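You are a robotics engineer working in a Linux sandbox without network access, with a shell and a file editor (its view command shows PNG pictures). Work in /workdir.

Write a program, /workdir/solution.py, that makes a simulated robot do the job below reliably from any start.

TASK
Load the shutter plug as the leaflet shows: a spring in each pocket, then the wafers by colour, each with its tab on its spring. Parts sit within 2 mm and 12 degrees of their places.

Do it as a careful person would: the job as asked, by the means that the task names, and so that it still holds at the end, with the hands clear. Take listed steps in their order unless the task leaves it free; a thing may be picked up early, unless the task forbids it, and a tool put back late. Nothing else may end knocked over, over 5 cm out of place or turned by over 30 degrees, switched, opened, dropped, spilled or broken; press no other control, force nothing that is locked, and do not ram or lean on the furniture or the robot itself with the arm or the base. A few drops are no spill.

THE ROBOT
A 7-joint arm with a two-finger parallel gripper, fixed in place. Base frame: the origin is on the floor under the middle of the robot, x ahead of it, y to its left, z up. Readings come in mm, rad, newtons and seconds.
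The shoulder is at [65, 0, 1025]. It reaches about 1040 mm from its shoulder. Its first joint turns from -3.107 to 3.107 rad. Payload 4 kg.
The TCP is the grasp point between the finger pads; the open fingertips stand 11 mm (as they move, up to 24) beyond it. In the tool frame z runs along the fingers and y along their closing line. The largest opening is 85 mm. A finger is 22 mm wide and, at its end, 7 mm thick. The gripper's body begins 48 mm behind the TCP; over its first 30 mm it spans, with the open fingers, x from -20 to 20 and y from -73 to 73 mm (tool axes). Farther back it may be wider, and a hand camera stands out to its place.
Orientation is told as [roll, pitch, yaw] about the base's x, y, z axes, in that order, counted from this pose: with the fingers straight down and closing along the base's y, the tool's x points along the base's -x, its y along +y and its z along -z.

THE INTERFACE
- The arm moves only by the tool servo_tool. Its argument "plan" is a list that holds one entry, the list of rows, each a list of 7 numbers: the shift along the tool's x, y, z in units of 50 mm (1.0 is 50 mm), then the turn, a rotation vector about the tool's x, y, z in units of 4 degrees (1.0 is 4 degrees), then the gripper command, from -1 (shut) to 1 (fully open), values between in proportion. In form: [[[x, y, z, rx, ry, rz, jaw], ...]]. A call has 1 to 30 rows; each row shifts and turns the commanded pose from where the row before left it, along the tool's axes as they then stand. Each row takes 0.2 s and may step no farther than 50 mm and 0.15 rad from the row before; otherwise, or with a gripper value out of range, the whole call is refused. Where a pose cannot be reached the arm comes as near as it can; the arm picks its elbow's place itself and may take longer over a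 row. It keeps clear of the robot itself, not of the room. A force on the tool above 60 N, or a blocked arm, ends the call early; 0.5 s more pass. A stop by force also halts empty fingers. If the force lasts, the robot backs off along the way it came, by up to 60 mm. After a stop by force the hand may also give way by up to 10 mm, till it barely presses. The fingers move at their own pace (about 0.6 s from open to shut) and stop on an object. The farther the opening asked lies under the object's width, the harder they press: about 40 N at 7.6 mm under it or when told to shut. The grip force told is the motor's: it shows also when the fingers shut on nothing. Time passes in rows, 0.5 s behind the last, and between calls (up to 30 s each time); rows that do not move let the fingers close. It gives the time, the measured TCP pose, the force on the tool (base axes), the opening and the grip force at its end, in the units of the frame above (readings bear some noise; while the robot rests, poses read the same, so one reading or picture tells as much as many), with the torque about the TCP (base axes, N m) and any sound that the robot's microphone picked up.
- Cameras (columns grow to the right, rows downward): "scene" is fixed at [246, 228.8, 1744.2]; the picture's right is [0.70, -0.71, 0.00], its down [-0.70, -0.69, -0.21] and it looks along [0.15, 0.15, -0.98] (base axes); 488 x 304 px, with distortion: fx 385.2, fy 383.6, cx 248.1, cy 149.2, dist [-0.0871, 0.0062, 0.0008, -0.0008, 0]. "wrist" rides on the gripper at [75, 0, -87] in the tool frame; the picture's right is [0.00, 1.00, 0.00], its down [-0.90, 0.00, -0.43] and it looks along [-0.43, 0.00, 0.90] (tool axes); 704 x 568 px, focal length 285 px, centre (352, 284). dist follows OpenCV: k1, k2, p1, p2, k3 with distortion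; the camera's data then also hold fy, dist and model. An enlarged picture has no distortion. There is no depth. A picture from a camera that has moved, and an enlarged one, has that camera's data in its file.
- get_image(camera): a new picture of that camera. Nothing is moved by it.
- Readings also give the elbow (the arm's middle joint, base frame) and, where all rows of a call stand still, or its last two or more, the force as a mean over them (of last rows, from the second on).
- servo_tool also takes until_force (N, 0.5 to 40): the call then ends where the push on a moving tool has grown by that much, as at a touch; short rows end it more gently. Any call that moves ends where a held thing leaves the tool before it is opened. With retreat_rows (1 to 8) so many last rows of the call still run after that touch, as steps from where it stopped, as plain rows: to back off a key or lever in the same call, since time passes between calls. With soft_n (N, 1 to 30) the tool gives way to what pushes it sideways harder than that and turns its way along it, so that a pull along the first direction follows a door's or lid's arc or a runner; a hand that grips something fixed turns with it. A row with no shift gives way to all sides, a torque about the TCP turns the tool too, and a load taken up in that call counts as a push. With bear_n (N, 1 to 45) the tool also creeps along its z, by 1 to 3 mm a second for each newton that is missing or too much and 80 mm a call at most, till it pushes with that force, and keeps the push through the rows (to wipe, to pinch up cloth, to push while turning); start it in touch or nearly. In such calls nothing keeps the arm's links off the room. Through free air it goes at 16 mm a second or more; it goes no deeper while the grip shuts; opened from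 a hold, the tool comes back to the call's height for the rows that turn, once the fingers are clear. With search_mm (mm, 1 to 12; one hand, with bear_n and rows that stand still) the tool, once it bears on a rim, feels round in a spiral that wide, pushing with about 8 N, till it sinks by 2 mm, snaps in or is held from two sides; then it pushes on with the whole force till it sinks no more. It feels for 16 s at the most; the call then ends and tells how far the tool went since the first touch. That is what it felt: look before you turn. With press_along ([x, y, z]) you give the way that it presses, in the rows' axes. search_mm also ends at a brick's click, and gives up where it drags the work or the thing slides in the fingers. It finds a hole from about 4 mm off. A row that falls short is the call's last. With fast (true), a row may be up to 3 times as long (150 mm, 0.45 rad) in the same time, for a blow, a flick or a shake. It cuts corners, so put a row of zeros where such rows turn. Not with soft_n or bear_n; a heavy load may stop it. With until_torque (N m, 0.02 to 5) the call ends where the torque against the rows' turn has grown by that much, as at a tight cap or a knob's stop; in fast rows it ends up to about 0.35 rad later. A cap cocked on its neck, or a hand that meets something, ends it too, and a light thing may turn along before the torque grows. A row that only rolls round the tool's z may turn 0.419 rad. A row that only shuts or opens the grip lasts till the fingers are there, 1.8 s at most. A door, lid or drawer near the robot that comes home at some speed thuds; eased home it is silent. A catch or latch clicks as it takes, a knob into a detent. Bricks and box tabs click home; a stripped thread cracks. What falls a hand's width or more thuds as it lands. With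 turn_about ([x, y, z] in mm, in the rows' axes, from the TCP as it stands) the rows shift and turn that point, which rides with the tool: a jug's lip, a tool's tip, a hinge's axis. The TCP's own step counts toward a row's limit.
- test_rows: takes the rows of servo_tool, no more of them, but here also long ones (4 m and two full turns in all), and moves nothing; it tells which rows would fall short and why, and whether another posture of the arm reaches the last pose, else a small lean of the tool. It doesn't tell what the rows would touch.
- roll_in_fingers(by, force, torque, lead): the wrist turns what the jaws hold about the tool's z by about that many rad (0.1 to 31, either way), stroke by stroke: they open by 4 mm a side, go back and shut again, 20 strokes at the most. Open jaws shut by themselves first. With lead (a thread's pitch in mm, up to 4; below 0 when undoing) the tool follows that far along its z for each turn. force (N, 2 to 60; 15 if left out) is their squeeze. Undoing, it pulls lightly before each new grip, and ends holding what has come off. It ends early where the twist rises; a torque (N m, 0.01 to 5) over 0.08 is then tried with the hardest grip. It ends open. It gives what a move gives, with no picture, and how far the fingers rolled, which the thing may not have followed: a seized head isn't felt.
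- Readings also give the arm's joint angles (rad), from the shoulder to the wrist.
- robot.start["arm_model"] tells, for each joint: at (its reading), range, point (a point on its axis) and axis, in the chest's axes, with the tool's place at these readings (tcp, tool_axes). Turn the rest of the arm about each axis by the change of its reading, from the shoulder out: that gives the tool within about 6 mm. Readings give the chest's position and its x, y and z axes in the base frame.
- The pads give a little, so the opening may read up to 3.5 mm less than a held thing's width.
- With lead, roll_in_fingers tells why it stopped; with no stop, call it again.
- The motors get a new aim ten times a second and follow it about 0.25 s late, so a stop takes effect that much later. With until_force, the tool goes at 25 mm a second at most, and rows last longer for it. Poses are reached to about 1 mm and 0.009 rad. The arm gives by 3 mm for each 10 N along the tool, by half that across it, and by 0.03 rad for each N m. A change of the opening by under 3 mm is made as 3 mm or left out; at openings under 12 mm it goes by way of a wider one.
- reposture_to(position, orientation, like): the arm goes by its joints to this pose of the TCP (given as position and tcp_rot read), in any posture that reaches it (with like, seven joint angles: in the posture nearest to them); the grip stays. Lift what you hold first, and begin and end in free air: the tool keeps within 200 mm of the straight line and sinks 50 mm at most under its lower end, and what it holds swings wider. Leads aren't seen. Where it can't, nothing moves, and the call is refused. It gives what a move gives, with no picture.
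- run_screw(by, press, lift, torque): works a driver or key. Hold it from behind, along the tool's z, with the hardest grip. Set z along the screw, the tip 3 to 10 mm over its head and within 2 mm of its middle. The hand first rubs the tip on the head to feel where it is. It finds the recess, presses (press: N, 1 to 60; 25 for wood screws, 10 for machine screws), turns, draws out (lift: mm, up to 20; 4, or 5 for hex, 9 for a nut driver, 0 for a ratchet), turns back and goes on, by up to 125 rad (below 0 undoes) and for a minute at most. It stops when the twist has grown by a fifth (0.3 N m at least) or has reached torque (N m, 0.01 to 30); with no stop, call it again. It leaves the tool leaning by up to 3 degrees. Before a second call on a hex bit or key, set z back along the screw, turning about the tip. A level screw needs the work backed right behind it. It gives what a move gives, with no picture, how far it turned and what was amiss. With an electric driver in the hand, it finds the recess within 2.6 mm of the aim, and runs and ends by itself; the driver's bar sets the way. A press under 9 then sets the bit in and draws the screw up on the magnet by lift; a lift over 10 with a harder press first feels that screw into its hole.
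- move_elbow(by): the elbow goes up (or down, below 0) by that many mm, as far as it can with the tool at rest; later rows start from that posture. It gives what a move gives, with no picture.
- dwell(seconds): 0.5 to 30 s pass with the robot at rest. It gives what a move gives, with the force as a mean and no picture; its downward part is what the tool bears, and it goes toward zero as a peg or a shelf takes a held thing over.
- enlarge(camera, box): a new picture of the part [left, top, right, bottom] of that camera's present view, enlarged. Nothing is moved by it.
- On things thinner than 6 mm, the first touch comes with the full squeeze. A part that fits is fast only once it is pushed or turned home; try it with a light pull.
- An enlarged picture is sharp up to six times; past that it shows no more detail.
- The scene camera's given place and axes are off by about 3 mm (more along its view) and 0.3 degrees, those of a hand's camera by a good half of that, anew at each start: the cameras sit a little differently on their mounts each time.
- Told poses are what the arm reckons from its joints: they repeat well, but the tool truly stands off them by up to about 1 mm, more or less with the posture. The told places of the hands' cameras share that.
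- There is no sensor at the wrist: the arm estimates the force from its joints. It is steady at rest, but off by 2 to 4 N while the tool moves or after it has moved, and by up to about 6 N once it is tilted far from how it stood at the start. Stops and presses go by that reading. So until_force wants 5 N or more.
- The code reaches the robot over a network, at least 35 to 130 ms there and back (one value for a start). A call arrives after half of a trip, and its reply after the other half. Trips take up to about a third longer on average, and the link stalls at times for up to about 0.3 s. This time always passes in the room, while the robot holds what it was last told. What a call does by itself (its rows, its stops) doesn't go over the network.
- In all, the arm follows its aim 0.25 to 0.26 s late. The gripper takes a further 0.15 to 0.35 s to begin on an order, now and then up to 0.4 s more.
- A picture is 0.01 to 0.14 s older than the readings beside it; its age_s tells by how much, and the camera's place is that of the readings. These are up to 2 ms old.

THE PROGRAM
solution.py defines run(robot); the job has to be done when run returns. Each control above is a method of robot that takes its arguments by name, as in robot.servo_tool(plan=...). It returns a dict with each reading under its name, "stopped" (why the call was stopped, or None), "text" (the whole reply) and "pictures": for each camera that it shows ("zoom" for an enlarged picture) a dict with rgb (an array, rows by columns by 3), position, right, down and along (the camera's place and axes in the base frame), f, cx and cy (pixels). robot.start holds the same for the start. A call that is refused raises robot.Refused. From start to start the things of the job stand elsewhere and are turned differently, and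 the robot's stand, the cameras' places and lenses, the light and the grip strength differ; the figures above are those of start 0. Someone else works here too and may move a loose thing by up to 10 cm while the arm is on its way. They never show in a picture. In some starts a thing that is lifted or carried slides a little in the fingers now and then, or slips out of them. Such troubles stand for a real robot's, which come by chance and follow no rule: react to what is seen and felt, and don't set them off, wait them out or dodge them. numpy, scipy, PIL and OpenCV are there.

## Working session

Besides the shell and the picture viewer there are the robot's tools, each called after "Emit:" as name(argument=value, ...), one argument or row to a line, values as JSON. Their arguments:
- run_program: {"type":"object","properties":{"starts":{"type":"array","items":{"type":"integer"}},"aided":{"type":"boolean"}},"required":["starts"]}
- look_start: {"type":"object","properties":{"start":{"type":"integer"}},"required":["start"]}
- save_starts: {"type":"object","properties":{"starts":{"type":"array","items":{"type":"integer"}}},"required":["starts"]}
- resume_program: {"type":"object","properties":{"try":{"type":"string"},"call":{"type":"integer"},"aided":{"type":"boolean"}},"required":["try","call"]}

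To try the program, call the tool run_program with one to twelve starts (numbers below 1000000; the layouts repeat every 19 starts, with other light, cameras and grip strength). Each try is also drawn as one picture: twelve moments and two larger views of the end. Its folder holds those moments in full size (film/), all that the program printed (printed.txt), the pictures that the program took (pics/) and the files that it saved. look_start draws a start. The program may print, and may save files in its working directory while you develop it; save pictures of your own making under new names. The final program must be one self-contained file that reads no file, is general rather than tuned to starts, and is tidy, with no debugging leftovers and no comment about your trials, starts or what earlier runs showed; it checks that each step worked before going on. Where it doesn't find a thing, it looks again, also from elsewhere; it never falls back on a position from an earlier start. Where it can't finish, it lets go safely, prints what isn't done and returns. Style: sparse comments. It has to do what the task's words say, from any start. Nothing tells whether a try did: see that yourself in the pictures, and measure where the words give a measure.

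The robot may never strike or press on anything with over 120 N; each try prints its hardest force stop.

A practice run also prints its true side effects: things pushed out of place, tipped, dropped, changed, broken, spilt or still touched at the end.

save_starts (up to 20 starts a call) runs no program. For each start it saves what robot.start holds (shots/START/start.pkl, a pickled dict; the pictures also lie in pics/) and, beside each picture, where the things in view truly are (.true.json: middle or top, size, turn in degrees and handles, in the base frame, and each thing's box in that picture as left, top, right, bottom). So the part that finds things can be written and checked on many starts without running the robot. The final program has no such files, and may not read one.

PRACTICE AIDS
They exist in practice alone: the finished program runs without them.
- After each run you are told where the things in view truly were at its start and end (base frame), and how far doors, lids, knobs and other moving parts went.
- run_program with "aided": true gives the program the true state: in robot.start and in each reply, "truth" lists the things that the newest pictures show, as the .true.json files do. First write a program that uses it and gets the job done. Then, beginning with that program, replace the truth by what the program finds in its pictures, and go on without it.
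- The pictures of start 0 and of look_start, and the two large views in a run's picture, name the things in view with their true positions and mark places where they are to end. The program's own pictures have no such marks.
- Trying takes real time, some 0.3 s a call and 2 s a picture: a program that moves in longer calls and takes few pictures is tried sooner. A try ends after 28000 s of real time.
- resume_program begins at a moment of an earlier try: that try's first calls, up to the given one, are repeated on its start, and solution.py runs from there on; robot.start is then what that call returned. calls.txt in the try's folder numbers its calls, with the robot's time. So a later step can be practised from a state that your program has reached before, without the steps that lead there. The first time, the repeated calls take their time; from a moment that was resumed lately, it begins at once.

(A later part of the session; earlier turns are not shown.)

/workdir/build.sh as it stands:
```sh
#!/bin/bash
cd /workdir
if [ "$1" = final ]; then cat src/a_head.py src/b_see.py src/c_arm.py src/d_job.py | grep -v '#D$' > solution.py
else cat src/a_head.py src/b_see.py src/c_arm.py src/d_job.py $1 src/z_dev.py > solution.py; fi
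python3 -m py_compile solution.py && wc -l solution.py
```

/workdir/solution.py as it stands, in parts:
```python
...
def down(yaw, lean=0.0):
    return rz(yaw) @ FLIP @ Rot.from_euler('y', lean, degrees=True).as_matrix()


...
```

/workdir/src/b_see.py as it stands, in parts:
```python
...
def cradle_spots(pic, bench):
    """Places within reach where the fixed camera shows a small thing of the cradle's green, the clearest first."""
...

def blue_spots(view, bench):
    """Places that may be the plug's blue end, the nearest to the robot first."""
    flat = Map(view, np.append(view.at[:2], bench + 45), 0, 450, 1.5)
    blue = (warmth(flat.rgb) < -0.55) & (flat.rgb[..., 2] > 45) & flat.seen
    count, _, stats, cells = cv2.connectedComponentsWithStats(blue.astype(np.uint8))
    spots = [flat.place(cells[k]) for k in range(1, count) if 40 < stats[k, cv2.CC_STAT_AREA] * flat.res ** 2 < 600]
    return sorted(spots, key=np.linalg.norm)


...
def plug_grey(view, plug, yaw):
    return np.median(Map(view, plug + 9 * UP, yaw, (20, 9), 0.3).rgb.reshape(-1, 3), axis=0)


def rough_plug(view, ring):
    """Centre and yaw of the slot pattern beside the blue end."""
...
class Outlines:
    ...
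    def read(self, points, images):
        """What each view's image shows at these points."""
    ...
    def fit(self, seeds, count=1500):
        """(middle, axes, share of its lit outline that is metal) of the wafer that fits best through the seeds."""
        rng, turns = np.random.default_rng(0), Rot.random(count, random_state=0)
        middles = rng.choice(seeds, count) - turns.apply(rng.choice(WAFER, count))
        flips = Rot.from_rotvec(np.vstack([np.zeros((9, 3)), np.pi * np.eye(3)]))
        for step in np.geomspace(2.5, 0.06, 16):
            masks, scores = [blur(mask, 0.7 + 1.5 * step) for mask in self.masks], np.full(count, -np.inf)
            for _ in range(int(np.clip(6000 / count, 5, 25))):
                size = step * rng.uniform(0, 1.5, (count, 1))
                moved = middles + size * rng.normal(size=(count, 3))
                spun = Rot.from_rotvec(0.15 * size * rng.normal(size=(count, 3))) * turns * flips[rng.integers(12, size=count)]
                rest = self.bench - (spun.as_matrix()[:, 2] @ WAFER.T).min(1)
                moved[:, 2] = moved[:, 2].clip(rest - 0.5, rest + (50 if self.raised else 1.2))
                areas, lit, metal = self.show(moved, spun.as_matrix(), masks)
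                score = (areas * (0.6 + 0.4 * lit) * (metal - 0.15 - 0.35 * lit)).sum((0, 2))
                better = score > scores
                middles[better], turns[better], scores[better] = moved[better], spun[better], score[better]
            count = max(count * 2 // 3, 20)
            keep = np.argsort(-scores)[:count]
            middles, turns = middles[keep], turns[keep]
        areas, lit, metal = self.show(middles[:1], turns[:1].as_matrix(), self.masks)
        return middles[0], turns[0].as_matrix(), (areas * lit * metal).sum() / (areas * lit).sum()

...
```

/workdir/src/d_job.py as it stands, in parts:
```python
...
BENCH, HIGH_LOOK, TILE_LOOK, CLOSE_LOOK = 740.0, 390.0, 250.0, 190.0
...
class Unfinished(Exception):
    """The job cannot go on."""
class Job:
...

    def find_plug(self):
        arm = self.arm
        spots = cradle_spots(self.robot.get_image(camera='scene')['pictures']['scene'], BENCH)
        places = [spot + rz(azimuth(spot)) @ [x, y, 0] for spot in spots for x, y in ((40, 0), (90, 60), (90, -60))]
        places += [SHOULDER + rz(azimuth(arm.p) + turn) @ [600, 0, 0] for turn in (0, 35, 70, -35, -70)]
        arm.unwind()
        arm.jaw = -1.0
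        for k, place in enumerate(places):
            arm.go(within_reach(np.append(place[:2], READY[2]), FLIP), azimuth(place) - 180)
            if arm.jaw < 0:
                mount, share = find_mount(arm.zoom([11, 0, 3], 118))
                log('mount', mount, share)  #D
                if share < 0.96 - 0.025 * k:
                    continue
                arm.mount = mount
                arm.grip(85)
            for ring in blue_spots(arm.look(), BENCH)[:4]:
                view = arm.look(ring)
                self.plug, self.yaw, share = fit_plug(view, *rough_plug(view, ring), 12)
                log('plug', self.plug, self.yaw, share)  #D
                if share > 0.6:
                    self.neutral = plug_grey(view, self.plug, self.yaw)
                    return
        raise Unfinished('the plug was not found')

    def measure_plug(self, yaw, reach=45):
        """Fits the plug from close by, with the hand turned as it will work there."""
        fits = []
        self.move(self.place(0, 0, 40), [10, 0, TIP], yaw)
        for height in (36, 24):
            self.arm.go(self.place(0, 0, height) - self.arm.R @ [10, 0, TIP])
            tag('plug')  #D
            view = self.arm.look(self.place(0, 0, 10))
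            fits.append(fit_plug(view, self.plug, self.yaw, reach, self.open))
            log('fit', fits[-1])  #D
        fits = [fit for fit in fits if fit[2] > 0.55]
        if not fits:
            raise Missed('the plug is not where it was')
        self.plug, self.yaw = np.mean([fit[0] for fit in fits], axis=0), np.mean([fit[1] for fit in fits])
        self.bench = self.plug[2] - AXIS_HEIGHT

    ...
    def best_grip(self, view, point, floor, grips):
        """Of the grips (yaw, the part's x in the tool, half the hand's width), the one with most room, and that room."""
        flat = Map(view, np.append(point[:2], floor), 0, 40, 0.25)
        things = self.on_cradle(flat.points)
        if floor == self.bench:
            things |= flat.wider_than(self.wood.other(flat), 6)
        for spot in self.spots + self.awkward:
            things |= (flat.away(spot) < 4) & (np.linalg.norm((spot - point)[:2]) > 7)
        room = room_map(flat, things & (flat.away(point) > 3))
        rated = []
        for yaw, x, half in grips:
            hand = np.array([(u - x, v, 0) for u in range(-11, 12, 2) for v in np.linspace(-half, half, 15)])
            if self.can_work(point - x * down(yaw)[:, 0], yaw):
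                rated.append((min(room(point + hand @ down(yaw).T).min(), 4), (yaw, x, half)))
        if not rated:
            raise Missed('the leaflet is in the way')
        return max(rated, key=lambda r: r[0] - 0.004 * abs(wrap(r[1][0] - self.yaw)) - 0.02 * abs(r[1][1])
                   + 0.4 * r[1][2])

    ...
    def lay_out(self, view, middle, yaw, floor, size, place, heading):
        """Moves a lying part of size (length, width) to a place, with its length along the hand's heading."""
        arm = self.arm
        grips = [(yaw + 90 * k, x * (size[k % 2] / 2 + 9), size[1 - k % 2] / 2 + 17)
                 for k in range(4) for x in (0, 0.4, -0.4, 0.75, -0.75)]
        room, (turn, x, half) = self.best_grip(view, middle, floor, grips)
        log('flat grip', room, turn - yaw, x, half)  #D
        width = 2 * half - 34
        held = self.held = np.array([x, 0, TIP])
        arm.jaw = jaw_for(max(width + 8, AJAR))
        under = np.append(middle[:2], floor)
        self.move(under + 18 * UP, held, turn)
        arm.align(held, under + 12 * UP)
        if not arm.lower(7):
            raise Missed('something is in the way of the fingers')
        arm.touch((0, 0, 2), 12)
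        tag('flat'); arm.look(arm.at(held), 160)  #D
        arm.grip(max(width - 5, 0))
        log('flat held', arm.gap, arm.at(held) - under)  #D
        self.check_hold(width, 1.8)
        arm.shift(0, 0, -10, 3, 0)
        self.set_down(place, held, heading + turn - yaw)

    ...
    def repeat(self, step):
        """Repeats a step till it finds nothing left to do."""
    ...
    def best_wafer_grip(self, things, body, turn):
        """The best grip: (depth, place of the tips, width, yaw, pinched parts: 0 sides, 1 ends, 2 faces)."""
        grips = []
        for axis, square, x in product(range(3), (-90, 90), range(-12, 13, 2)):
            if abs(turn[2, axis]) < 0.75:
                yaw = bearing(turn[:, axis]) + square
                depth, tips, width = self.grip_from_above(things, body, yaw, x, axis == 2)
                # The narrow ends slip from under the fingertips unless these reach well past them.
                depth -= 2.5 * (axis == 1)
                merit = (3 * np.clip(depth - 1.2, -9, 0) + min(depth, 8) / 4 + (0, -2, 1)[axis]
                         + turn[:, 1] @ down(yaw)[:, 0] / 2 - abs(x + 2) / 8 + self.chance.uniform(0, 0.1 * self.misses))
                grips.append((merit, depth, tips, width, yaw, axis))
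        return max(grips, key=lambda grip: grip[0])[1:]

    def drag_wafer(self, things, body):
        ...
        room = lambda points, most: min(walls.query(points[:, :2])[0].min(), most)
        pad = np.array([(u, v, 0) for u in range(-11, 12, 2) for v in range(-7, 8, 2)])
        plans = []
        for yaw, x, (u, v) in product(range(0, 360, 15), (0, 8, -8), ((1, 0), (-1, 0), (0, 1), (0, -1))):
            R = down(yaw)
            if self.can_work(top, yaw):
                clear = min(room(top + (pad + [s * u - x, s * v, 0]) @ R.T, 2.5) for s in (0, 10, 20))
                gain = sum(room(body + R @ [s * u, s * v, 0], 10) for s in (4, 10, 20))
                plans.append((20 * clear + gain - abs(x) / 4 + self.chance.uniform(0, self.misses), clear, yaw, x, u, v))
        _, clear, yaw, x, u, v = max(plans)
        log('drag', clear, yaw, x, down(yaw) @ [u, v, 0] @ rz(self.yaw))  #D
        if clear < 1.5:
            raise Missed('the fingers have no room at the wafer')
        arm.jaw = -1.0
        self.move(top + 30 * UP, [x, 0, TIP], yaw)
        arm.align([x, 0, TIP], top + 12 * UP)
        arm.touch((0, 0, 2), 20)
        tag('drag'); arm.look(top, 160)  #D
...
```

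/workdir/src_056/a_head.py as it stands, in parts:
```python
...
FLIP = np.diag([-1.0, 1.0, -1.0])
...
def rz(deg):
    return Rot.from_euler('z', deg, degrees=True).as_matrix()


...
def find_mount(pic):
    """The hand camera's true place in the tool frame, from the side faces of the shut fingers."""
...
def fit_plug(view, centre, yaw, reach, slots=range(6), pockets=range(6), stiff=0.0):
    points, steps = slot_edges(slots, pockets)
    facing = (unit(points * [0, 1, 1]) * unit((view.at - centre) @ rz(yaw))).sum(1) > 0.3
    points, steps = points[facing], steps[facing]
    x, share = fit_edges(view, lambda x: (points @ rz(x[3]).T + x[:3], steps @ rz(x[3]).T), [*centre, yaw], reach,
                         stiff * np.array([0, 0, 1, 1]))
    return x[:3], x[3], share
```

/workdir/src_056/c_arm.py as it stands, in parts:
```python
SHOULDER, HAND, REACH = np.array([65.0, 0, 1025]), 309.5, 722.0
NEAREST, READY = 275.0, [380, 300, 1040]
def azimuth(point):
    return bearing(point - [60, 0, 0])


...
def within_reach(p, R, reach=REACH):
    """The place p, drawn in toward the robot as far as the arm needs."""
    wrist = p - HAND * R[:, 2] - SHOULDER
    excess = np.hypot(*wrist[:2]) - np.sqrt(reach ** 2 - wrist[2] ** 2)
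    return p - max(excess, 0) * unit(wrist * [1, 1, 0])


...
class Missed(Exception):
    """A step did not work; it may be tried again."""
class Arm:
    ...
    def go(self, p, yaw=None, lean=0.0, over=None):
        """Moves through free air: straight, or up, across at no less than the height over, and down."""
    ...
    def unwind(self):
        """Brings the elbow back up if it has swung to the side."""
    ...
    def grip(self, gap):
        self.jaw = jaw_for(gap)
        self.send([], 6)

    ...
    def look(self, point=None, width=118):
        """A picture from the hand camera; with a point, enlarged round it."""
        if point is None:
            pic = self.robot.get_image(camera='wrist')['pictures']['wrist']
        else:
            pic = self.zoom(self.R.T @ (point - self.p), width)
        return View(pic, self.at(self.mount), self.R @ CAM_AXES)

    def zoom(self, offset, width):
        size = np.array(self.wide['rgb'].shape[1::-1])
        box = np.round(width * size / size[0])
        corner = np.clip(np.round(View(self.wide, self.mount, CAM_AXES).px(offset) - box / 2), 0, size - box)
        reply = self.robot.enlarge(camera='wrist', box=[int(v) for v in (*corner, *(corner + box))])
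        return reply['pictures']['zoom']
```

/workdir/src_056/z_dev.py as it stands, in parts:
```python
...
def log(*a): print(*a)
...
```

```bash
cd /workdir && for s in 330 351; do echo == $s; grep -vE "^ *\[ ?-?[0-9]|^(position|tcp_rot|contact_force|wrist_torque|finger_gap|grasp_force|chest|mean force|joints allow|ROWS|elbow)" runs/058_start$s/log.txt | cut -c1-220; done
```

```text
== 330
TEXT t: 4.5
joint angles: [0.883, 0.974, 0.471, 0.328, -0.403, 1.874, 0.087]
mount [ 70.26  -0.5  -80.02] 0.8647058823529412
TEXT t: 6.2
joint angles: [0.972, 0.967, 0.459, 0.344, -0.386, 1.862, 0.084]
mount [ 74.51  -0.53 -84.8 ] 0.9294117647058824
TEXT t: 8.0
joint angles: [0.796, 0.977, 0.457, 0.316, -0.394, 1.878, 0.082]
mount [ 72.38  -0.51 -82.41] 0.8588235294117647
TEXT t: 11.5
joint angles: [1.616, 0.752, 0.344, 0.782, -0.234, 1.635, 0.117]
mount [ 74.52  -0.53 -84.82] 0.9117647058823529
TEXT t: 14.3
joint angles: [1.616, 0.752, 0.344, 0.782, -0.234, 1.635, 0.119]
      [v001_find_plug t=14.3]
TEXT t: 17.9
joint angles: [1.97, 0.768, -0.374, 0.777, 0.26, 1.632, -0.122]
      [v002_find_plug t=17.9]
TEXT t: 21.3
joint angles: [2.416, 0.867, -0.951, 0.789, 0.681, 1.709, -0.321]
      [v003_find_plug t=21.3]
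TEXT t: 27.3
joint angles: [0.59, 0.916, -1.04, 0.726, 0.775, 1.765, -0.33]
      [v004_find_plug t=27.3]
      [v005_find_plug t=27.3]
plug [494.82 459.95 774.44] -44.89746906323227 1.0
Done: six springs and six wafers are in.
TEXT t: 29.4
joint angles: [0.628, 0.906, -1.026, 0.628, 0.775, 1.836, -0.291]
      [v006_missed t=29.4]
TEXT t: 31.1
joint angles: [0.628, 0.908, -1.026, 0.628, 0.775, 1.836, -0.291]
real time 23.530142784118652
== 351
TEXT t: 4.6
joint angles: [0.915, 0.976, 0.424, 0.319, -0.365, 1.876, 0.075]
mount [ 73.72  -0.74 -86.32] 1.0
TEXT t: 7.5
joint angles: [0.915, 0.974, 0.424, 0.321, -0.365, 1.874, 0.075]
      [v001_find_plug t=7.5]
      [v002_find_plug t=7.5]
plug [311.66 122.16 770.98] 105.57859858741593 0.15833333333333333
      [v003_find_plug t=7.5]
plug [384.29 137.2  780.78] -59.92787278714681 0.20075757575757575
      [v004_find_plug t=7.5]
plug [388.6  162.93 805.55] 108.86775368726977 0.2196969696969697
      [v005_find_plug t=7.5]
plug [410.05 -26.87 667.13] -14.266956345896558 0.10526315789473684
TEXT t: 10.9
joint angles: [1.0, 0.963, 0.414, 0.349, -0.349, 1.857, 0.079]
      [v006_find_plug t=10.9]
      [v007_find_plug t=10.9]
plug [263.59 144.22 744.46] 89.46339106799441 0.10032362459546926
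      [v008_find_plug t=10.9]
plug [339.48 129.66 741.89] 112.6794860986819 0.10606060606060606
      [v009_find_plug t=10.9]
plug [351.82 185.77 792.26] 116.88804513198858 0.14015151515151514
      [v010_find_plug t=10.9]
plug [331.59 101.92 717.62] 122.0046240593222 0.15151515151515152
TEXT t: 14.6
joint angles: [0.836, 0.963, 0.417, 0.347, -0.353, 1.855, 0.08]
      [v011_find_plug t=14.6]
      [v012_find_plug t=14.6]
plug [333.2   52.34 756.44] -76.4308335124366 0.2125
      [v013_find_plug t=14.6]
plug [316.71  80.5  734.59] 76.71818102993224 0.10793650793650794
      [v014_find_plug t=14.6]
plug [397.42 -48.17 661.61] -18.637566981871515 0.15
      [v015_find_plug t=14.6]
plug [ 351.19 -227.13  527.22] -19.190344518345015 0.10526315789473684
TEXT t: 19.2
joint angles: [1.426, 0.764, 0.387, 0.766, -0.264, 1.651, 0.127]
      [v016_find_plug t=19.2]
      [v017_find_plug t=19.2]
plug [210.22 296.49 800.21] 97.62099818985496 0.09034267912772585
      [v018_find_plug t=19.2]
plug [169.74 233.41 721.49] 182.30169967813296 0.14285714285714285
      [v019_find_plug t=19.2]
plug [495.85 460.63 774.31] -44.99173712528368 0.9557522123893806
Done: six springs and six wafers are in.
TEXT t: 22.4
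joint angles: [1.41, 0.77, 0.382, 0.67, -0.265, 1.737, 0.113]
      [v020_missed t=22.4]
TEXT t: 24.2
joint angles: [1.41, 0.77, 0.382, 0.67, -0.265, 1.737, 0.113]
real time 30.54943609237671
```

```bash
cd /workdir && python3 - <<'E'
import cv2, glob, numpy as np
d='runs/058_start351/'
ims=[cv2.imread(d+f) for f in ('v001_find_plug.png','v002_find_plug.png','v016_find_plug.png','v019_find_plug.png')]
cv2.imwrite('/tmp/lv.png', np.vstack([np.hstack(ims[:2]),np.hstack(ims[2:])]))
E
```

```text
(no output)
```

View /tmp/lv.png

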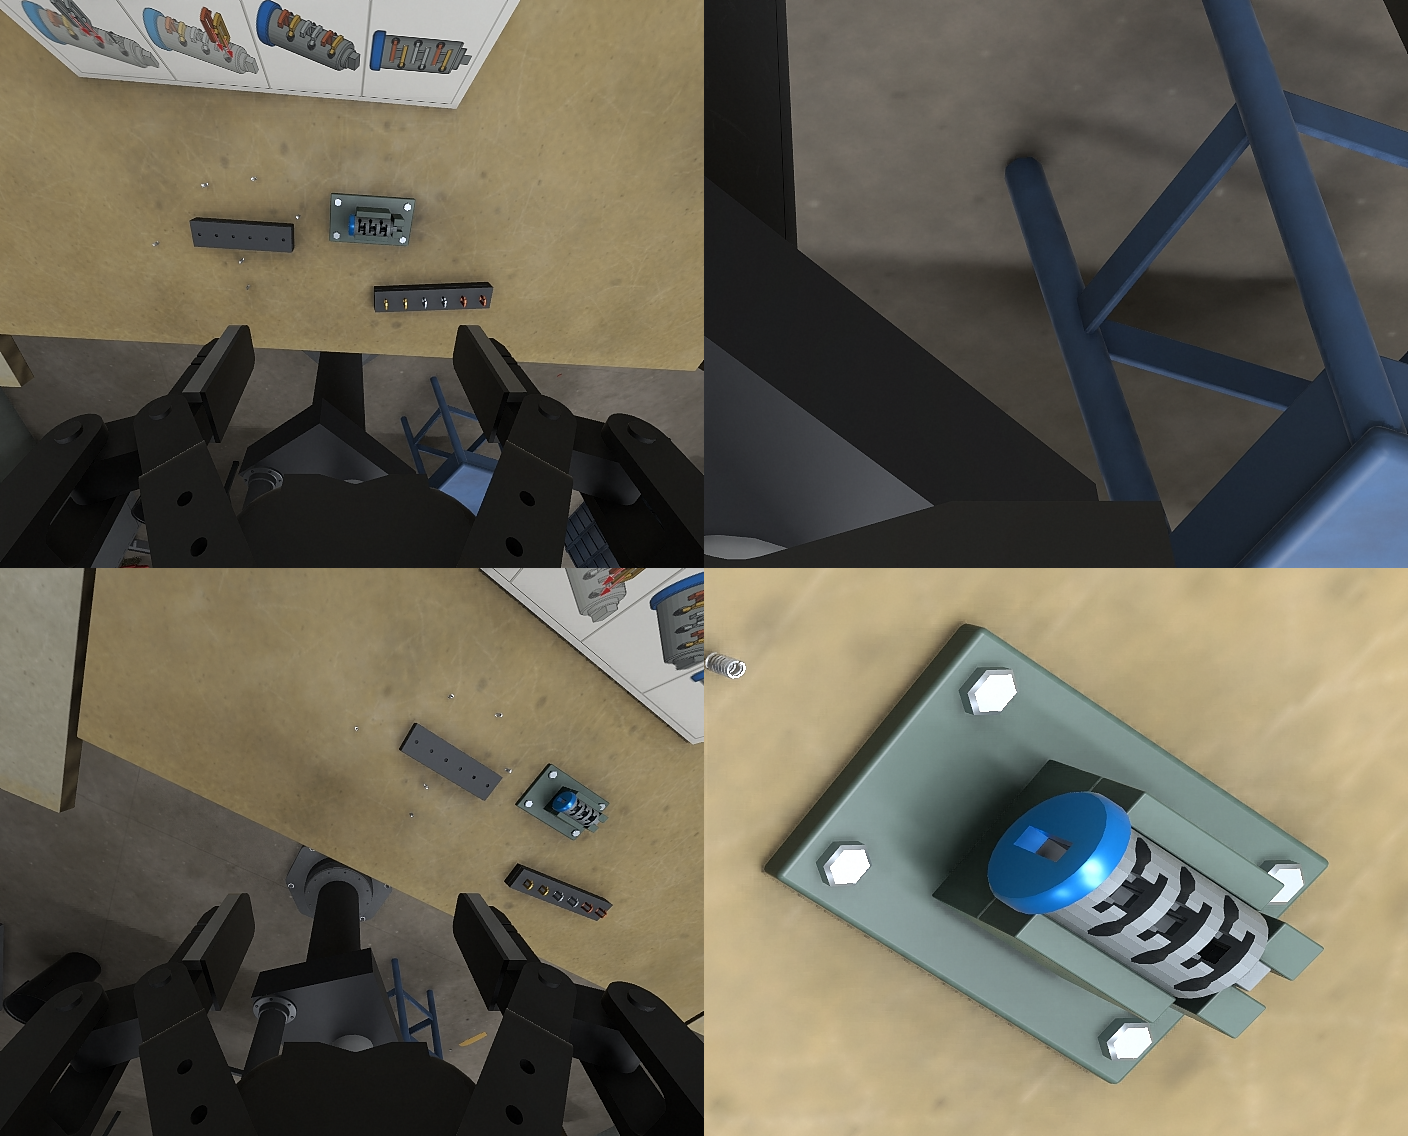

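```bash
cd /workdir && python3 - <<'E'
p='src/b_see.py'; s=open(p).read()
s=s.replace('''def blue_spots(view, bench):
    """Places that may be the plug's blue end, the nearest to the robot first."""''','''def blue_spots(view, bench, near):
    """Places that may be the plug's blue end, the nearest to near first."""''')
s=s.replace("    return sorted(spots, key=np.linalg.norm)\n","    return sorted(spots, key=lambda spot: np.linalg.norm((spot - near)[:2]))\n")
open(p,'w').write(s)
p='src/d_job.py'; s=open(p).read()
old=s[s.index('    def find_plug(self):'):s.index('    def measure_plug')]
new='''    def hover(self, place):
        self.arm.go(within_reach(np.append(place[:2], READY[2]), FLIP), azimuth(place) - 180)

    def measure_mount(self, places):
        """Finds how the hand camera sits, over the first of these places where the shut fingers show clearly."""
        self.arm.jaw = -1.0
        for k, place in enumerate(places):
            self.hover(place)
            mount, share = find_mount(self.arm.zoom([11, 0, 3], 118))
            log('mount', mount, share)  #D
            if share > 0.96 - 0.025 * k:
                self.arm.mount = mount
                return
        raise Missed('the fingers do not show clearly')

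    def find_plug(self):
        arm = self.arm
        spots = cradle_spots(self.robot.get_image(camera='scene')['pictures']['scene'], BENCH)
        places = [spot + rz(azimuth(spot)) @ [x, y, 0] for spot in spots for x, y in ((40, 0), (90, 60), (90, -60))]
        places += [SHOULDER + rz(azimuth(arm.p) + turn) @ [600, 0, 0] for turn in (0, 35, 70, -35, -70)]
        arm.unwind()
        self.measure_mount(places)
        arm.grip(85)
        for place in places:
            self.hover(place)
            for ring in blue_spots(arm.look(), BENCH, place)[:6]:
                view = arm.look(ring)
                self.plug, self.yaw, share = fit_plug(view, *rough_plug(view, ring), 12)
                log('plug', self.plug, self.yaw, share)  #D
                if share > 0.6:
                    self.neutral = plug_grey(view, self.plug, self.yaw)
                    return
        raise Unfinished('the plug was not found')

'''
s=s.replace(old,new); open(p,'w').write(s)
E
cat > src/x_test.py <<'E'


def _work(self):
    self.repeat(self.get_bearings)
    log('RESULT', self.plug, self.yaw, self.arm.mount, self.front)
Job.work = _work
E
./build.sh src/x_test.py
```

```text
1812 solution.py
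```

Emit:
run_program(
  starts=[330,351,305,316,328,338,348,354,341,339,331,302],
)

```text
start 330: the program ran to its end; ended at 32 s after 24 calls; force stops 0; side effects: none; picture: runs/059_start330/film.png
truly, at the start (base frame, mm): copper wafer middle [476.0, 252.0, 763.0], turned -48.0 degrees; brass wafer middle [401.0, 335.0, 763.0], turned -48.0 degrees; steel wafer middle [438.0, 293.0, 763.0], turned -48.0 degrees; steel wafer middle [420.0, 314.0, 763.0], turned -48.0 degrees; copper wafer middle [457.0, 272.0, 763.0], turned -48.0 degrees; brass wafer middle [382.0, 356.0, 763.0], turned -48.0 degrees; spring holder middle [354.0, 559.0, 750.0], turned -45.0 degrees
truly, at the end (base frame, mm): copper wafer middle [476.0, 252.0, 763.0], turned -48.0 degrees; brass wafer middle [401.0, 335.0, 763.0], turned -48.0 degrees; steel wafer middle [438.0, 293.0, 763.0], turned -48.0 degrees; wafer spring middle [371.0, 441.0, 746.0], turned -25.0 degrees; steel wafer middle [420.0, 314.0, 763.0], turned -48.0 degrees; wafer spring middle [399.0, 481.0, 746.0], turned 135.0 degrees; copper wafer middle [457.0, 272.0, 763.0], turned -48.0 degrees; wafer spring middle [418.0, 431.0, 746.0], turned 28.0 degrees; brass wafer middle [382.0, 356.0, 763.0], turned -48.0 degrees; shutter plug middle [495.0, 460.0, 776.0], turned -45.0 degrees; leaflet middle [669.0, 514.0, 873.0], turned -38.0 degrees; wafer holder middle [428.0, 303.0, 749.0], turned -48.0 degrees; spring holder middle [354.0, 559.0, 750.0], turned -45.0 degrees

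start 351: the program ran to its end; ended at 23 s after 18 calls; force stops 0; side effects: none; picture: runs/059_start351/film.png
truly, at the start (base frame, mm): brass wafer middle [458.0, 339.0, 763.0], turned -39.0 degrees; steel wafer middle [480.0, 321.0, 763.0], turned -39.0 degrees; copper wafer middle [524.0, 286.0, 763.0], turned -39.0 degrees; brass wafer middle [437.0, 356.0, 763.0], turned -39.0 degrees
truly, at the end (base frame, mm): copper wafer middle [546.0, 269.0, 763.0], turned -39.0 degrees; brass wafer middle [458.0, 339.0, 763.0], turned -39.0 degrees; steel wafer middle [502.0, 304.0, 763.0], turned -39.0 degrees; steel wafer middle [480.0, 321.0, 763.0], turned -39.0 degrees; copper wafer middle [524.0, 286.0, 763.0], turned -39.0 degrees; brass wafer middle [437.0, 356.0, 763.0], turned -39.0 degrees; shutter plug middle [495.0, 460.0, 776.0], turned -45.0 degrees; wafer holder middle [490.0, 312.0, 749.0], turned -39.0 degrees; leaflet middle [571.0, 711.0, 873.0], turned -45.0 degrees; spring holder middle [354.0, 559.0, 750.0], turned -45.0 degrees

start 305: the program ran to its end; ended at 28 s after 21 calls; force stops 0; side effects: none; picture: runs/059_start305/film.png
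truly, at the start (base frame, mm): copper wafer middle [538.0, 178.0, 763.0], turned -65.0 degrees; brass wafer middle [490.0, 280.0, 763.0], turned -65.0 degrees; steel wafer middle [514.0, 229.0, 763.0], turned -65.0 degrees; steel wafer middle [502.0, 254.0, 763.0], turned -65.0 degrees; wafer spring middle [336.0, 443.0, 746.0], turned 169.0 degrees; copper wafer middle [526.0, 204.0, 763.0], turned -65.0 degrees; brass wafer middle [478.0, 305.0, 763.0], turned -65.0 degrees; wafer holder middle [507.0, 241.0, 749.0], turned -65.0 degrees
truly, at the end (base frame, mm): copper wafer middle [538.0, 178.0, 763.0], turned -65.0 degrees; brass wafer middle [490.0, 280.0, 763.0], turned -65.0 degrees; wafer spring middle [279.0, 439.0, 746.0], turned -84.0 degrees; steel wafer middle [514.0, 229.0, 763.0], turned -65.0 degrees; steel wafer middle [502.0, 254.0, 763.0], turned -65.0 degrees; wafer spring middle [336.0, 443.0, 746.0], turned 169.0 degrees; copper wafer middle [526.0, 204.0, 763.0], turned -65.0 degrees; wafer spring middle [379.0, 397.0, 746.0], turned -85.0 degrees; brass wafer middle [478.0, 305.0, 763.0], turned -65.0 degrees; shutter plug middle [460.0, 424.0, 776.0], turned -45.0 degrees; leaflet middle [656.0, 551.0, 873.0], turned -28.0 degrees; spring holder middle [318.0, 523.0, 750.0], turned -45.0 degrees; wafer holder middle [507.0, 241.0, 749.0], turned -65.0 degrees

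start 316: the program ran to its end; ended at 28 s after 19 calls; force stops 0; side effects: none; picture: runs/059_start316/film.png
truly, at the start (base frame, mm): steel wafer middle [620.0, 154.0, 763.0], turned -28.0 degrees; copper wafer middle [644.0, 140.0, 763.0], turned -28.0 degrees; wafer holder middle [607.0, 159.0, 749.0], turned -28.0 degrees
truly, at the end (base frame, mm): copper wafer middle [669.0, 127.0, 763.0], turned -28.0 degrees; brass wafer middle [570.0, 180.0, 763.0], turned -28.0 degrees; steel wafer middle [620.0, 154.0, 763.0], turned -28.0 degrees; steel wafer middle [595.0, 167.0, 763.0], turned -28.0 degrees; wafer spring middle [381.0, 412.0, 746.0], turned -119.0 degrees; copper wafer middle [644.0, 140.0, 763.0], turned -28.0 degrees; wafer spring middle [373.0, 373.0, 746.0], turned 114.0 degrees; brass wafer middle [546.0, 193.0, 763.0], turned -28.0 degrees; shutter plug middle [530.0, 354.0, 776.0], turned -45.0 degrees; leaflet middle [602.0, 571.0, 873.0], turned -47.0 degrees; spring holder middle [389.0, 453.0, 750.0], turned -45.0 degrees; wafer holder middle [607.0, 159.0, 749.0], turned -28.0 degrees

start 328: the program ran to its end; ended at 30 s after 20 calls; force stops 0; side effects: none; picture: runs/059_start328/film.png
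truly, at the start (base frame, mm): copper wafer middle [696.0, 278.0, 763.0], turned -23.0 degrees; steel wafer middle [645.0, 300.0, 763.0], turned -23.0 degrees; steel wafer middle [619.0, 311.0, 763.0], turned -23.0 degrees; copper wafer middle [671.0, 289.0, 763.0], turned -23.0 degrees
truly, at the end (base frame, mm): copper wafer middle [696.0, 278.0, 763.0], turned -23.0 degrees; brass wafer middle [593.0, 322.0, 763.0], turned -23.0 degrees; steel wafer middle [645.0, 300.0, 763.0], turned -23.0 degrees; steel wafer middle [619.0, 311.0, 763.0], turned -23.0 degrees; copper wafer middle [671.0, 289.0, 763.0], turned -23.0 degrees; brass wafer middle [568.0, 333.0, 763.0], turned -23.0 degrees; shutter plug middle [566.0, 460.0, 776.0], turned -45.0 degrees; wafer holder middle [632.0, 305.0, 749.0], turned -23.0 degrees; spring holder middle [424.0, 559.0, 750.0], turned -45.0 degrees; leaflet middle [748.0, 660.0, 873.0], turned -43.0 degrees

start 338: the program ran to its end; ended at 36 s after 21 calls; force stops 0; side effects: none; picture: runs/059_start338/film.png
truly, at the start (base frame, mm): copper wafer middle [494.0, 129.0, 763.0], turned -31.0 degrees; brass wafer middle [398.0, 187.0, 763.0], turned -31.0 degrees; steel wafer middle [446.0, 158.0, 763.0], turned -31.0 degrees; steel wafer middle [422.0, 173.0, 763.0], turned -31.0 degrees; copper wafer middle [470.0, 144.0, 763.0], turned -31.0 degrees; brass wafer middle [374.0, 202.0, 763.0], turned -31.0 degrees; wafer holder middle [433.0, 164.0, 749.0], turned -31.0 degrees
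truly, at the end (base frame, mm): copper wafer middle [494.0, 129.0, 763.0], turned -31.0 degrees; brass wafer middle [398.0, 187.0, 763.0], turned -31.0 degrees; steel wafer middle [446.0, 158.0, 763.0], turned -31.0 degrees; wafer spring middle [309.0, 411.0, 746.0], turned 70.0 degrees; steel wafer middle [422.0, 173.0, 763.0], turned -31.0 degrees; wafer spring middle [301.0, 387.0, 746.0], turned -99.0 degrees; copper wafer middle [470.0, 144.0, 763.0], turned -31.0 degrees; wafer spring middle [339.0, 308.0, 746.0], turned 165.0 degrees; brass wafer middle [374.0, 202.0, 763.0], turned -31.0 degrees; shutter plug middle [460.0, 354.0, 776.0], turned -45.0 degrees; leaflet middle [551.0, 513.0, 873.0], turned -48.0 degrees; spring holder middle [318.0, 453.0, 750.0], turned -45.0 degrees; wafer holder middle [433.0, 164.0, 749.0], turned -31.0 degrees

start 348: the program ran to its end; ended at 30 s after 21 calls; force stops 0; side effects: none; picture: runs/059_start348/film.png
truly, at the start (base frame, mm): brass wafer middle [522.0, 232.0, 763.0], turned -61.0 degrees; steel wafer middle [550.0, 183.0, 763.0], turned -61.0 degrees; steel wafer middle [536.0, 207.0, 763.0], turned -61.0 degrees; brass wafer middle [509.0, 256.0, 763.0], turned -61.0 degrees; wafer holder middle [542.0, 194.0, 749.0], turned -61.0 degrees
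truly, at the end (base frame, mm): copper wafer middle [577.0, 134.0, 763.0], turned -61.0 degrees; brass wafer middle [522.0, 232.0, 763.0], turned -61.0 degrees; steel wafer middle [550.0, 183.0, 763.0], turned -61.0 degrees; steel wafer middle [536.0, 207.0, 763.0], turned -61.0 degrees; wafer spring middle [458.0, 412.0, 746.0], turned -56.0 degrees; copper wafer middle [564.0, 159.0, 763.0], turned -61.0 degrees; brass wafer middle [509.0, 256.0, 763.0], turned -61.0 degrees; shutter plug middle [601.0, 354.0, 776.0], turned -45.0 degrees; wafer holder middle [542.0, 194.0, 749.0], turned -61.0 degrees; spring holder middle [460.0, 453.0, 750.0], turned -45.0 degrees; leaflet middle [763.0, 583.0, 873.0], turned -38.0 degrees

start 354: the program ran to its end; ended at 29 s after 20 calls; force stops 0; side effects: none; picture: runs/059_start354/film.png
truly, at the start (base frame, mm): brass wafer middle [570.0, 180.0, 763.0], turned -28.0 degrees; steel wafer middle [620.0, 154.0, 763.0], turned -28.0 degrees; steel wafer middle [595.0, 167.0, 763.0], turned -28.0 degrees; wafer spring middle [373.0, 373.0, 746.0], turned 114.0 degrees; wafer holder middle [607.0, 159.0, 749.0], turned -28.0 degrees
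truly, at the end (base frame, mm): copper wafer middle [669.0, 127.0, 763.0], turned -28.0 degrees; brass wafer middle [570.0, 180.0, 763.0], turned -28.0 degrees; steel wafer middle [620.0, 154.0, 763.0], turned -28.0 degrees; steel wafer middle [595.0, 167.0, 763.0], turned -28.0 degrees; wafer spring middle [381.0, 412.0, 746.0], turned -119.0 degrees; copper wafer middle [644.0, 140.0, 763.0], turned -28.0 degrees; wafer spring middle [373.0, 373.0, 746.0], turned 114.0 degrees; brass wafer middle [546.0, 193.0, 763.0], turned -28.0 degrees; shutter plug middle [530.0, 354.0, 776.0], turned -45.0 degrees; leaflet middle [602.0, 571.0, 873.0], turned -47.0 degrees; spring holder middle [389.0, 453.0, 750.0], turned -45.0 degrees; wafer holder middle [607.0, 159.0, 749.0], turned -28.0 degrees

start 341: the program ran to its end; ended at 30 s after 21 calls; force stops 0; side effects: none; picture: runs/059_start341/film.png
truly, at the start (base frame, mm): copper wafer middle [569.0, 274.0, 763.0], turned -28.0 degrees; brass wafer middle [470.0, 327.0, 763.0], turned -28.0 degrees; steel wafer middle [495.0, 314.0, 763.0], turned -28.0 degrees; brass wafer middle [445.0, 340.0, 763.0], turned -28.0 degrees; wafer holder middle [506.0, 306.0, 749.0], turned -28.0 degrees
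truly, at the end (base frame, mm): copper wafer middle [569.0, 274.0, 763.0], turned -28.0 degrees; brass wafer middle [470.0, 327.0, 763.0], turned -28.0 degrees; steel wafer middle [519.0, 301.0, 763.0], turned -28.0 degrees; steel wafer middle [495.0, 314.0, 763.0], turned -28.0 degrees; copper wafer middle [544.0, 287.0, 763.0], turned -28.0 degrees; wafer spring middle [343.0, 494.0, 746.0], turned -37.0 degrees; brass wafer middle [445.0, 340.0, 763.0], turned -28.0 degrees; shutter plug middle [460.0, 495.0, 776.0], turned -45.0 degrees; spring holder middle [318.0, 594.0, 750.0], turned -45.0 degrees; leaflet middle [706.0, 607.0, 873.0], turned -58.0 degrees; wafer holder middle [506.0, 306.0, 749.0], turned -28.0 degrees

start 339: the program ran to its end; ended at 30 s after 22 calls; force stops 0; side effects: none; picture: runs/059_start339/film.png
truly, at the start (base frame, mm): 
truly, at the end (base frame, mm): copper wafer middle [715.0, 322.0, 763.0], turned -43.0 degrees; brass wafer middle [634.0, 398.0, 763.0], turned -43.0 degrees; wafer spring middle [330.0, 383.0, 746.0], turned -168.0 degrees; steel wafer middle [674.0, 360.0, 763.0], turned -43.0 degrees; steel wafer middle [654.0, 379.0, 763.0], turned -43.0 degrees; copper wafer middle [695.0, 341.0, 763.0], turned -43.0 degrees; brass wafer middle [613.0, 417.0, 763.0], turned -43.0 degrees; shutter plug middle [460.0, 424.0, 776.0], turned -45.0 degrees; spring holder middle [309.0, 372.0, 750.0], turned -41.0 degrees; leaflet middle [543.0, 692.0, 873.0], turned -43.0 degrees; wafer holder middle [663.0, 369.0, 749.0], turned -43.0 degrees

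start 331: the program ran to its end; ended at 30 s after 21 calls; force stops 0; side effects: none; picture: runs/059_start331/film.png
truly, at the start (base frame, mm): copper wafer middle [621.0, 317.0, 763.0], turned -13.0 degrees; brass wafer middle [512.0, 342.0, 763.0], turned -13.0 degrees; steel wafer middle [567.0, 329.0, 763.0], turned -13.0 degrees; steel wafer middle [539.0, 336.0, 763.0], turned -13.0 degrees; wafer spring middle [427.0, 352.0, 746.0], turned 102.0 degrees; copper wafer middle [594.0, 323.0, 763.0], turned -13.0 degrees; brass wafer middle [485.0, 348.0, 763.0], turned -13.0 degrees; wafer holder middle [553.0, 331.0, 749.0], turned -13.0 degrees; spring holder middle [388.0, 405.0, 750.0], turned -34.0 degrees
truly, at the end (base frame, mm): copper wafer middle [621.0, 317.0, 763.0], turned -13.0 degrees; wafer spring middle [361.0, 423.0, 762.0], turned -34.0 degrees; brass wafer middle [512.0, 342.0, 763.0], turned -13.0 degrees; steel wafer middle [567.0, 329.0, 763.0], turned -13.0 degrees; wafer spring middle [385.0, 432.0, 746.0], turned -179.0 degrees; steel wafer middle [539.0, 336.0, 763.0], turned -13.0 degrees; wafer spring middle [427.0, 352.0, 746.0], turned 102.0 degrees; copper wafer middle [594.0, 323.0, 763.0], turned -13.0 degrees; brass wafer middle [485.0, 348.0, 763.0], turned -13.0 degrees; shutter plug middle [530.0, 495.0, 776.0], turned -45.0 degrees; spring holder middle [388.0, 405.0, 750.0], turned -34.0 degrees; wafer holder middle [553.0, 331.0, 749.0], turned -13.0 degrees; leaflet middle [622.0, 702.0, 873.0], turned -55.0 degrees

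start 302: the program ran to its end; ended at 31 s after 21 calls; force stops 0; side effects: none; picture: runs/059_start302/film.png
truly, at the start (base frame, mm): copper wafer middle [736.0, 263.0, 763.0], turned -26.0 degrees; copper wafer middle [711.0, 276.0, 763.0], turned -26.0 degrees; brass wafer middle [610.0, 325.0, 763.0], turned -26.0 degrees; shutter plug middle [530.0, 424.0, 776.0], turned -45.0 degrees; wafer holder middle [672.0, 293.0, 749.0], turned -26.0 degrees
truly, at the end (base frame, mm): copper wafer middle [736.0, 263.0, 763.0], turned -26.0 degrees; brass wafer middle [635.0, 313.0, 763.0], turned -26.0 degrees; steel wafer middle [685.0, 288.0, 763.0], turned -26.0 degrees; steel wafer middle [660.0, 300.0, 763.0], turned -26.0 degrees; wafer spring middle [366.0, 472.0, 746.0], turned -132.0 degrees; copper wafer middle [711.0, 276.0, 763.0], turned -26.0 degrees; wafer spring middle [475.0, 423.0, 746.0], turned 121.0 degrees; brass wafer middle [610.0, 325.0, 763.0], turned -26.0 degrees; shutter plug middle [530.0, 424.0, 776.0], turned -45.0 degrees; spring holder middle [389.0, 523.0, 750.0], turned -45.0 degrees; wafer holder middle [672.0, 293.0, 749.0], turned -26.0 degrees; leaflet middle [667.0, 680.0, 873.0], turned -55.0 degrees
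```

```bash
cd /workdir && for d in runs/059_*; do echo "== $d: $(grep -cE '^mount' $d/log.txt) mounts $(grep -cE '^plug' $d/log.txt) plugs $(grep -E 'MISSED|RESULT|Not' $d/log.txt | cut -c1-150)"; done; ./build.sh final; awk 'length>120{print FILENAME": "FNR": "length}' solution.py; grep -nE "log\(|tag\(|traceback|sys\.|#" solution.py; python3 -m pyflakes solution.py 2>&1 | head; python3 - <<'E'
import ast,re
s=open('/workdir/solution.py').read(); t=ast.parse(s)
for n in ast.walk(t):
    if isinstance(n,(ast.FunctionDef,ast.ClassDef)) and len(re.findall(r'\b'+n.name+r'\b',s))<2: print('unused def',n.name)
    if isinstance(n,ast.FunctionDef):
        st={x.id for x in ast.walk(n) if isinstance(x,ast.Name) and isinstance(x.ctx,ast.Store)}|{a.arg for a in n.args.args}
        ld={x.id for x in ast.walk(n) if isinstance(x,ast.Name) and isinstance(x.ctx,ast.Load)}
        if st-ld-{'_','self'}: print('unused local',n.name,st-ld)
for n in t.body:
    if isinstance(n,ast.Assign):
        for x in ast.walk(n.targets[0]):
            if isinstance(x,ast.Name) and len(re.findall(r'\b'+x.id+r'\b',s))<2: print('unused const',x.id)
at={x.attr for x in ast.walk(t) if isinstance(x,ast.Attribute) and isinstance(x.ctx,ast.Store)}-{x.attr for x in ast.walk(t) if isinstance(x,ast.Attribute) and isinstance(x.ctx,ast.Load)}
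print('attrs',at)
E
```

```text
== runs/059_start302: 1 mounts 1 plugs RESULT [529.84 424.66 776.25] -45.03149017244175 [ 74.56   1.11 -87.54] -229.5
== runs/059_start305: 1 mounts 1 plugs RESULT [458.8  423.98 775.98] -45.140332745112914 [ 73.93   0.09 -87.9 ] -229.5
== runs/059_start316: 1 mounts 1 plugs RESULT [530.03 353.36 775.9 ] -44.99571137361785 [ 74.47   0.75 -87.82] -229.5
== runs/059_start328: 1 mounts 1 plugs RESULT [565.76 459.53 775.57] -45.11817436313386 [ 74.94  -2.05 -85.31] -229.5
== runs/059_start330: 4 mounts 1 plugs RESULT [494.62 459.89 775.85] -44.963856130935625 [ 74.52  -0.53 -84.82] -229.5
== runs/059_start331: 1 mounts 1 plugs RESULT [530.01 495.35 776.33] -44.89779735018547 [ 76.22   1.03 -88.4 ] -229.5
== runs/059_start338: 1 mounts 1 plugs RESULT [459.19 353.95 775.36] -45.01461186724265 [ 75.75  -0.48 -88.68] -228.0
== runs/059_start339: 2 mounts 1 plugs RESULT [459.32 425.58 775.86] -45.16022874530239 [ 75.1    0.74 -84.31] -229.5
== runs/059_start341: 1 mounts 1 plugs RESULT [459.56 495.18 776.14] -45.03263202550519 [ 74.85  -0.09 -85.7 ] -229.5
== runs/059_start348: 1 mounts 1 plugs RESULT [600.31 354.26 775.54] -45.2583559497494 [ 76.57   0.4  -87.96] -229.5
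== runs/059_start351: 1 mounts 1 plugs RESULT [494.45 460.04 775.45] -45.01124513822293 [ 73.72  -0.74 -86.32] -228.0
== runs/059_start354: 1 mounts 1 plugs RESULT [529.46 353.86 775.97] -44.946775909985476 [ 75.21   0.47 -87.88] -231.0
1694 solution.py
solution.py: 603: 127
solution.py: 1019: 121
solution.py: 1420: 121
solution.py: 1436: 121
87:    img = np.log((view.grey if light is None else light) + 12)
201:    return np.log((rgb[..., 0] + 4) / (rgb[..., 2] + 4))
245:    green = np.uint8(128 + 100 * np.log((flat.rgb[..., 1] + 4) / (flat.rgb[..., 0] + 4)).clip(-1, 1))
281:    _, cell, yaw = best_turn(-np.log(flat.grey + 12), slot_pattern, range(0, 180, 3), 24, flat.res,
314:        green = np.log((rgb[..., 1] + 4) / (rgb[..., 0] + 4) * self.neutral[0] / self.neutral[1])
352:    img = np.log(blur(flat.rgb[..., 2], 0.8) + 12)
391:    img = np.log(flat.grey + 12)
454:    r, g, b = np.log((np.asarray(rgb) + 3) / (np.asarray(neutral) + 3))
464:    bright = np.log((flat.rgb + 8) / (neutral + 8)).max(2).clip(0, 0.4)
478:    # The tab shifts the outline toward one edge of the rack.
484:    tab *= np.log((ends + 8) / (neutral + 8)).max() < 0.35
518:        img = np.log(blur(flat.rgb, 2) + 12)
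696:            # Turn the way round that keeps the last joint in its range.
1367:                # A wafer that seems to lie a little under its support lies on it.
1393:        # Above its tip a finger grows thicker.
1417:                # The narrow ends slip from under the fingertips unless these reach well past them.
1577:                # It stands on the spring, which a stroke toward the pocket sets upright.
1597:            # Drawing its top toward the tab levers its foot off the pocket's floor.
python3.13: No module named pyflakes
unused def run
unused local lay_out {'room'}
attrs set()
```

```bash
cd /workdir && for n in 603 1019 1420 1436; do sed -n ${n}p solution.py; done; python3 - <<'E'
p='src/b_see.py'; s=open(p).read()
s=s.replace('''                spun = Rot.from_rotvec(0.15 * size * rng.normal(size=(count, 3))) * turns * flips[rng.integers(12, size=count)]
''','''                spun = Rot.from_rotvec(0.15 * size * rng.normal(size=(count, 3))) * turns
                spun = spun * flips[rng.integers(12, size=count)]
''')
open(p,'w').write(s)
p='src/d_job.py'; s=open(p).read()
s=s.replace('''"""Of the grips (yaw, the part's x in the tool, half the hand's width), the one with most room, and that room."""''','''"""(room, grip) of the roomiest of these grips: (yaw, the part's x in the tool, half the hand's width)."""''')
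s=s.replace('''                merit = (3 * np.clip(depth - 1.2, -9, 0) + min(depth, 8) / 4 + (0, -2, 1)[axis]
                         + turn[:, 1] @ down(yaw)[:, 0] / 2 - abs(x + 2) / 8 + self.chance.uniform(0, 0.1 * self.misses))
''','''                merit = (3 * np.clip(depth - 1.2, -9, 0) + min(depth, 8) / 4 + (0, -2, 1)[axis] - abs(x + 2) / 8
                         + turn[:, 1] @ down(yaw)[:, 0] / 2 + self.chance.uniform(0, 0.1 * self.misses))
''')
s=s.replace('''                plans.append((20 * clear + gain - abs(x) / 4 + self.chance.uniform(0, self.misses), clear, yaw, x, u, v))
''','''                merit = 20 * clear + gain - abs(x) / 4 + self.chance.uniform(0, self.misses)
                plans.append((merit, clear, yaw, x, u, v))
''')
s=s.replace('''        room, (turn, x, half) = self.best_grip(view, middle, floor, grips)
        log('flat grip', room, turn - yaw, x, half)  #D''','''        _, (turn, x, half) = self.best_grip(view, middle, floor, grips)
        log('flat grip', _, turn - yaw, x, half)  #D''')
open(p,'w').write(s)
E
./build.sh; ./build.sh final; awk 'length>120{print FILENAME": "FNR": "length}' solution.py; rm -rf src_060; cp -r src src_060; cp solution.py final_060.py
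```

```text
                spun = Rot.from_rotvec(0.15 * size * rng.normal(size=(count, 3))) * turns * flips[rng.integers(12, size=count)]
        """Of the grips (yaw, the part's x in the tool, half the hand's width), the one with most room, and that room."""
                         + turn[:, 1] @ down(yaw)[:, 0] / 2 - abs(x + 2) / 8 + self.chance.uniform(0, 0.1 * self.misses))
                plans.append((20 * clear + gain - abs(x) / 4 + self.chance.uniform(0, self.misses), clear, yaw, x, u, v))
1808 solution.py
1696 solution.py
```

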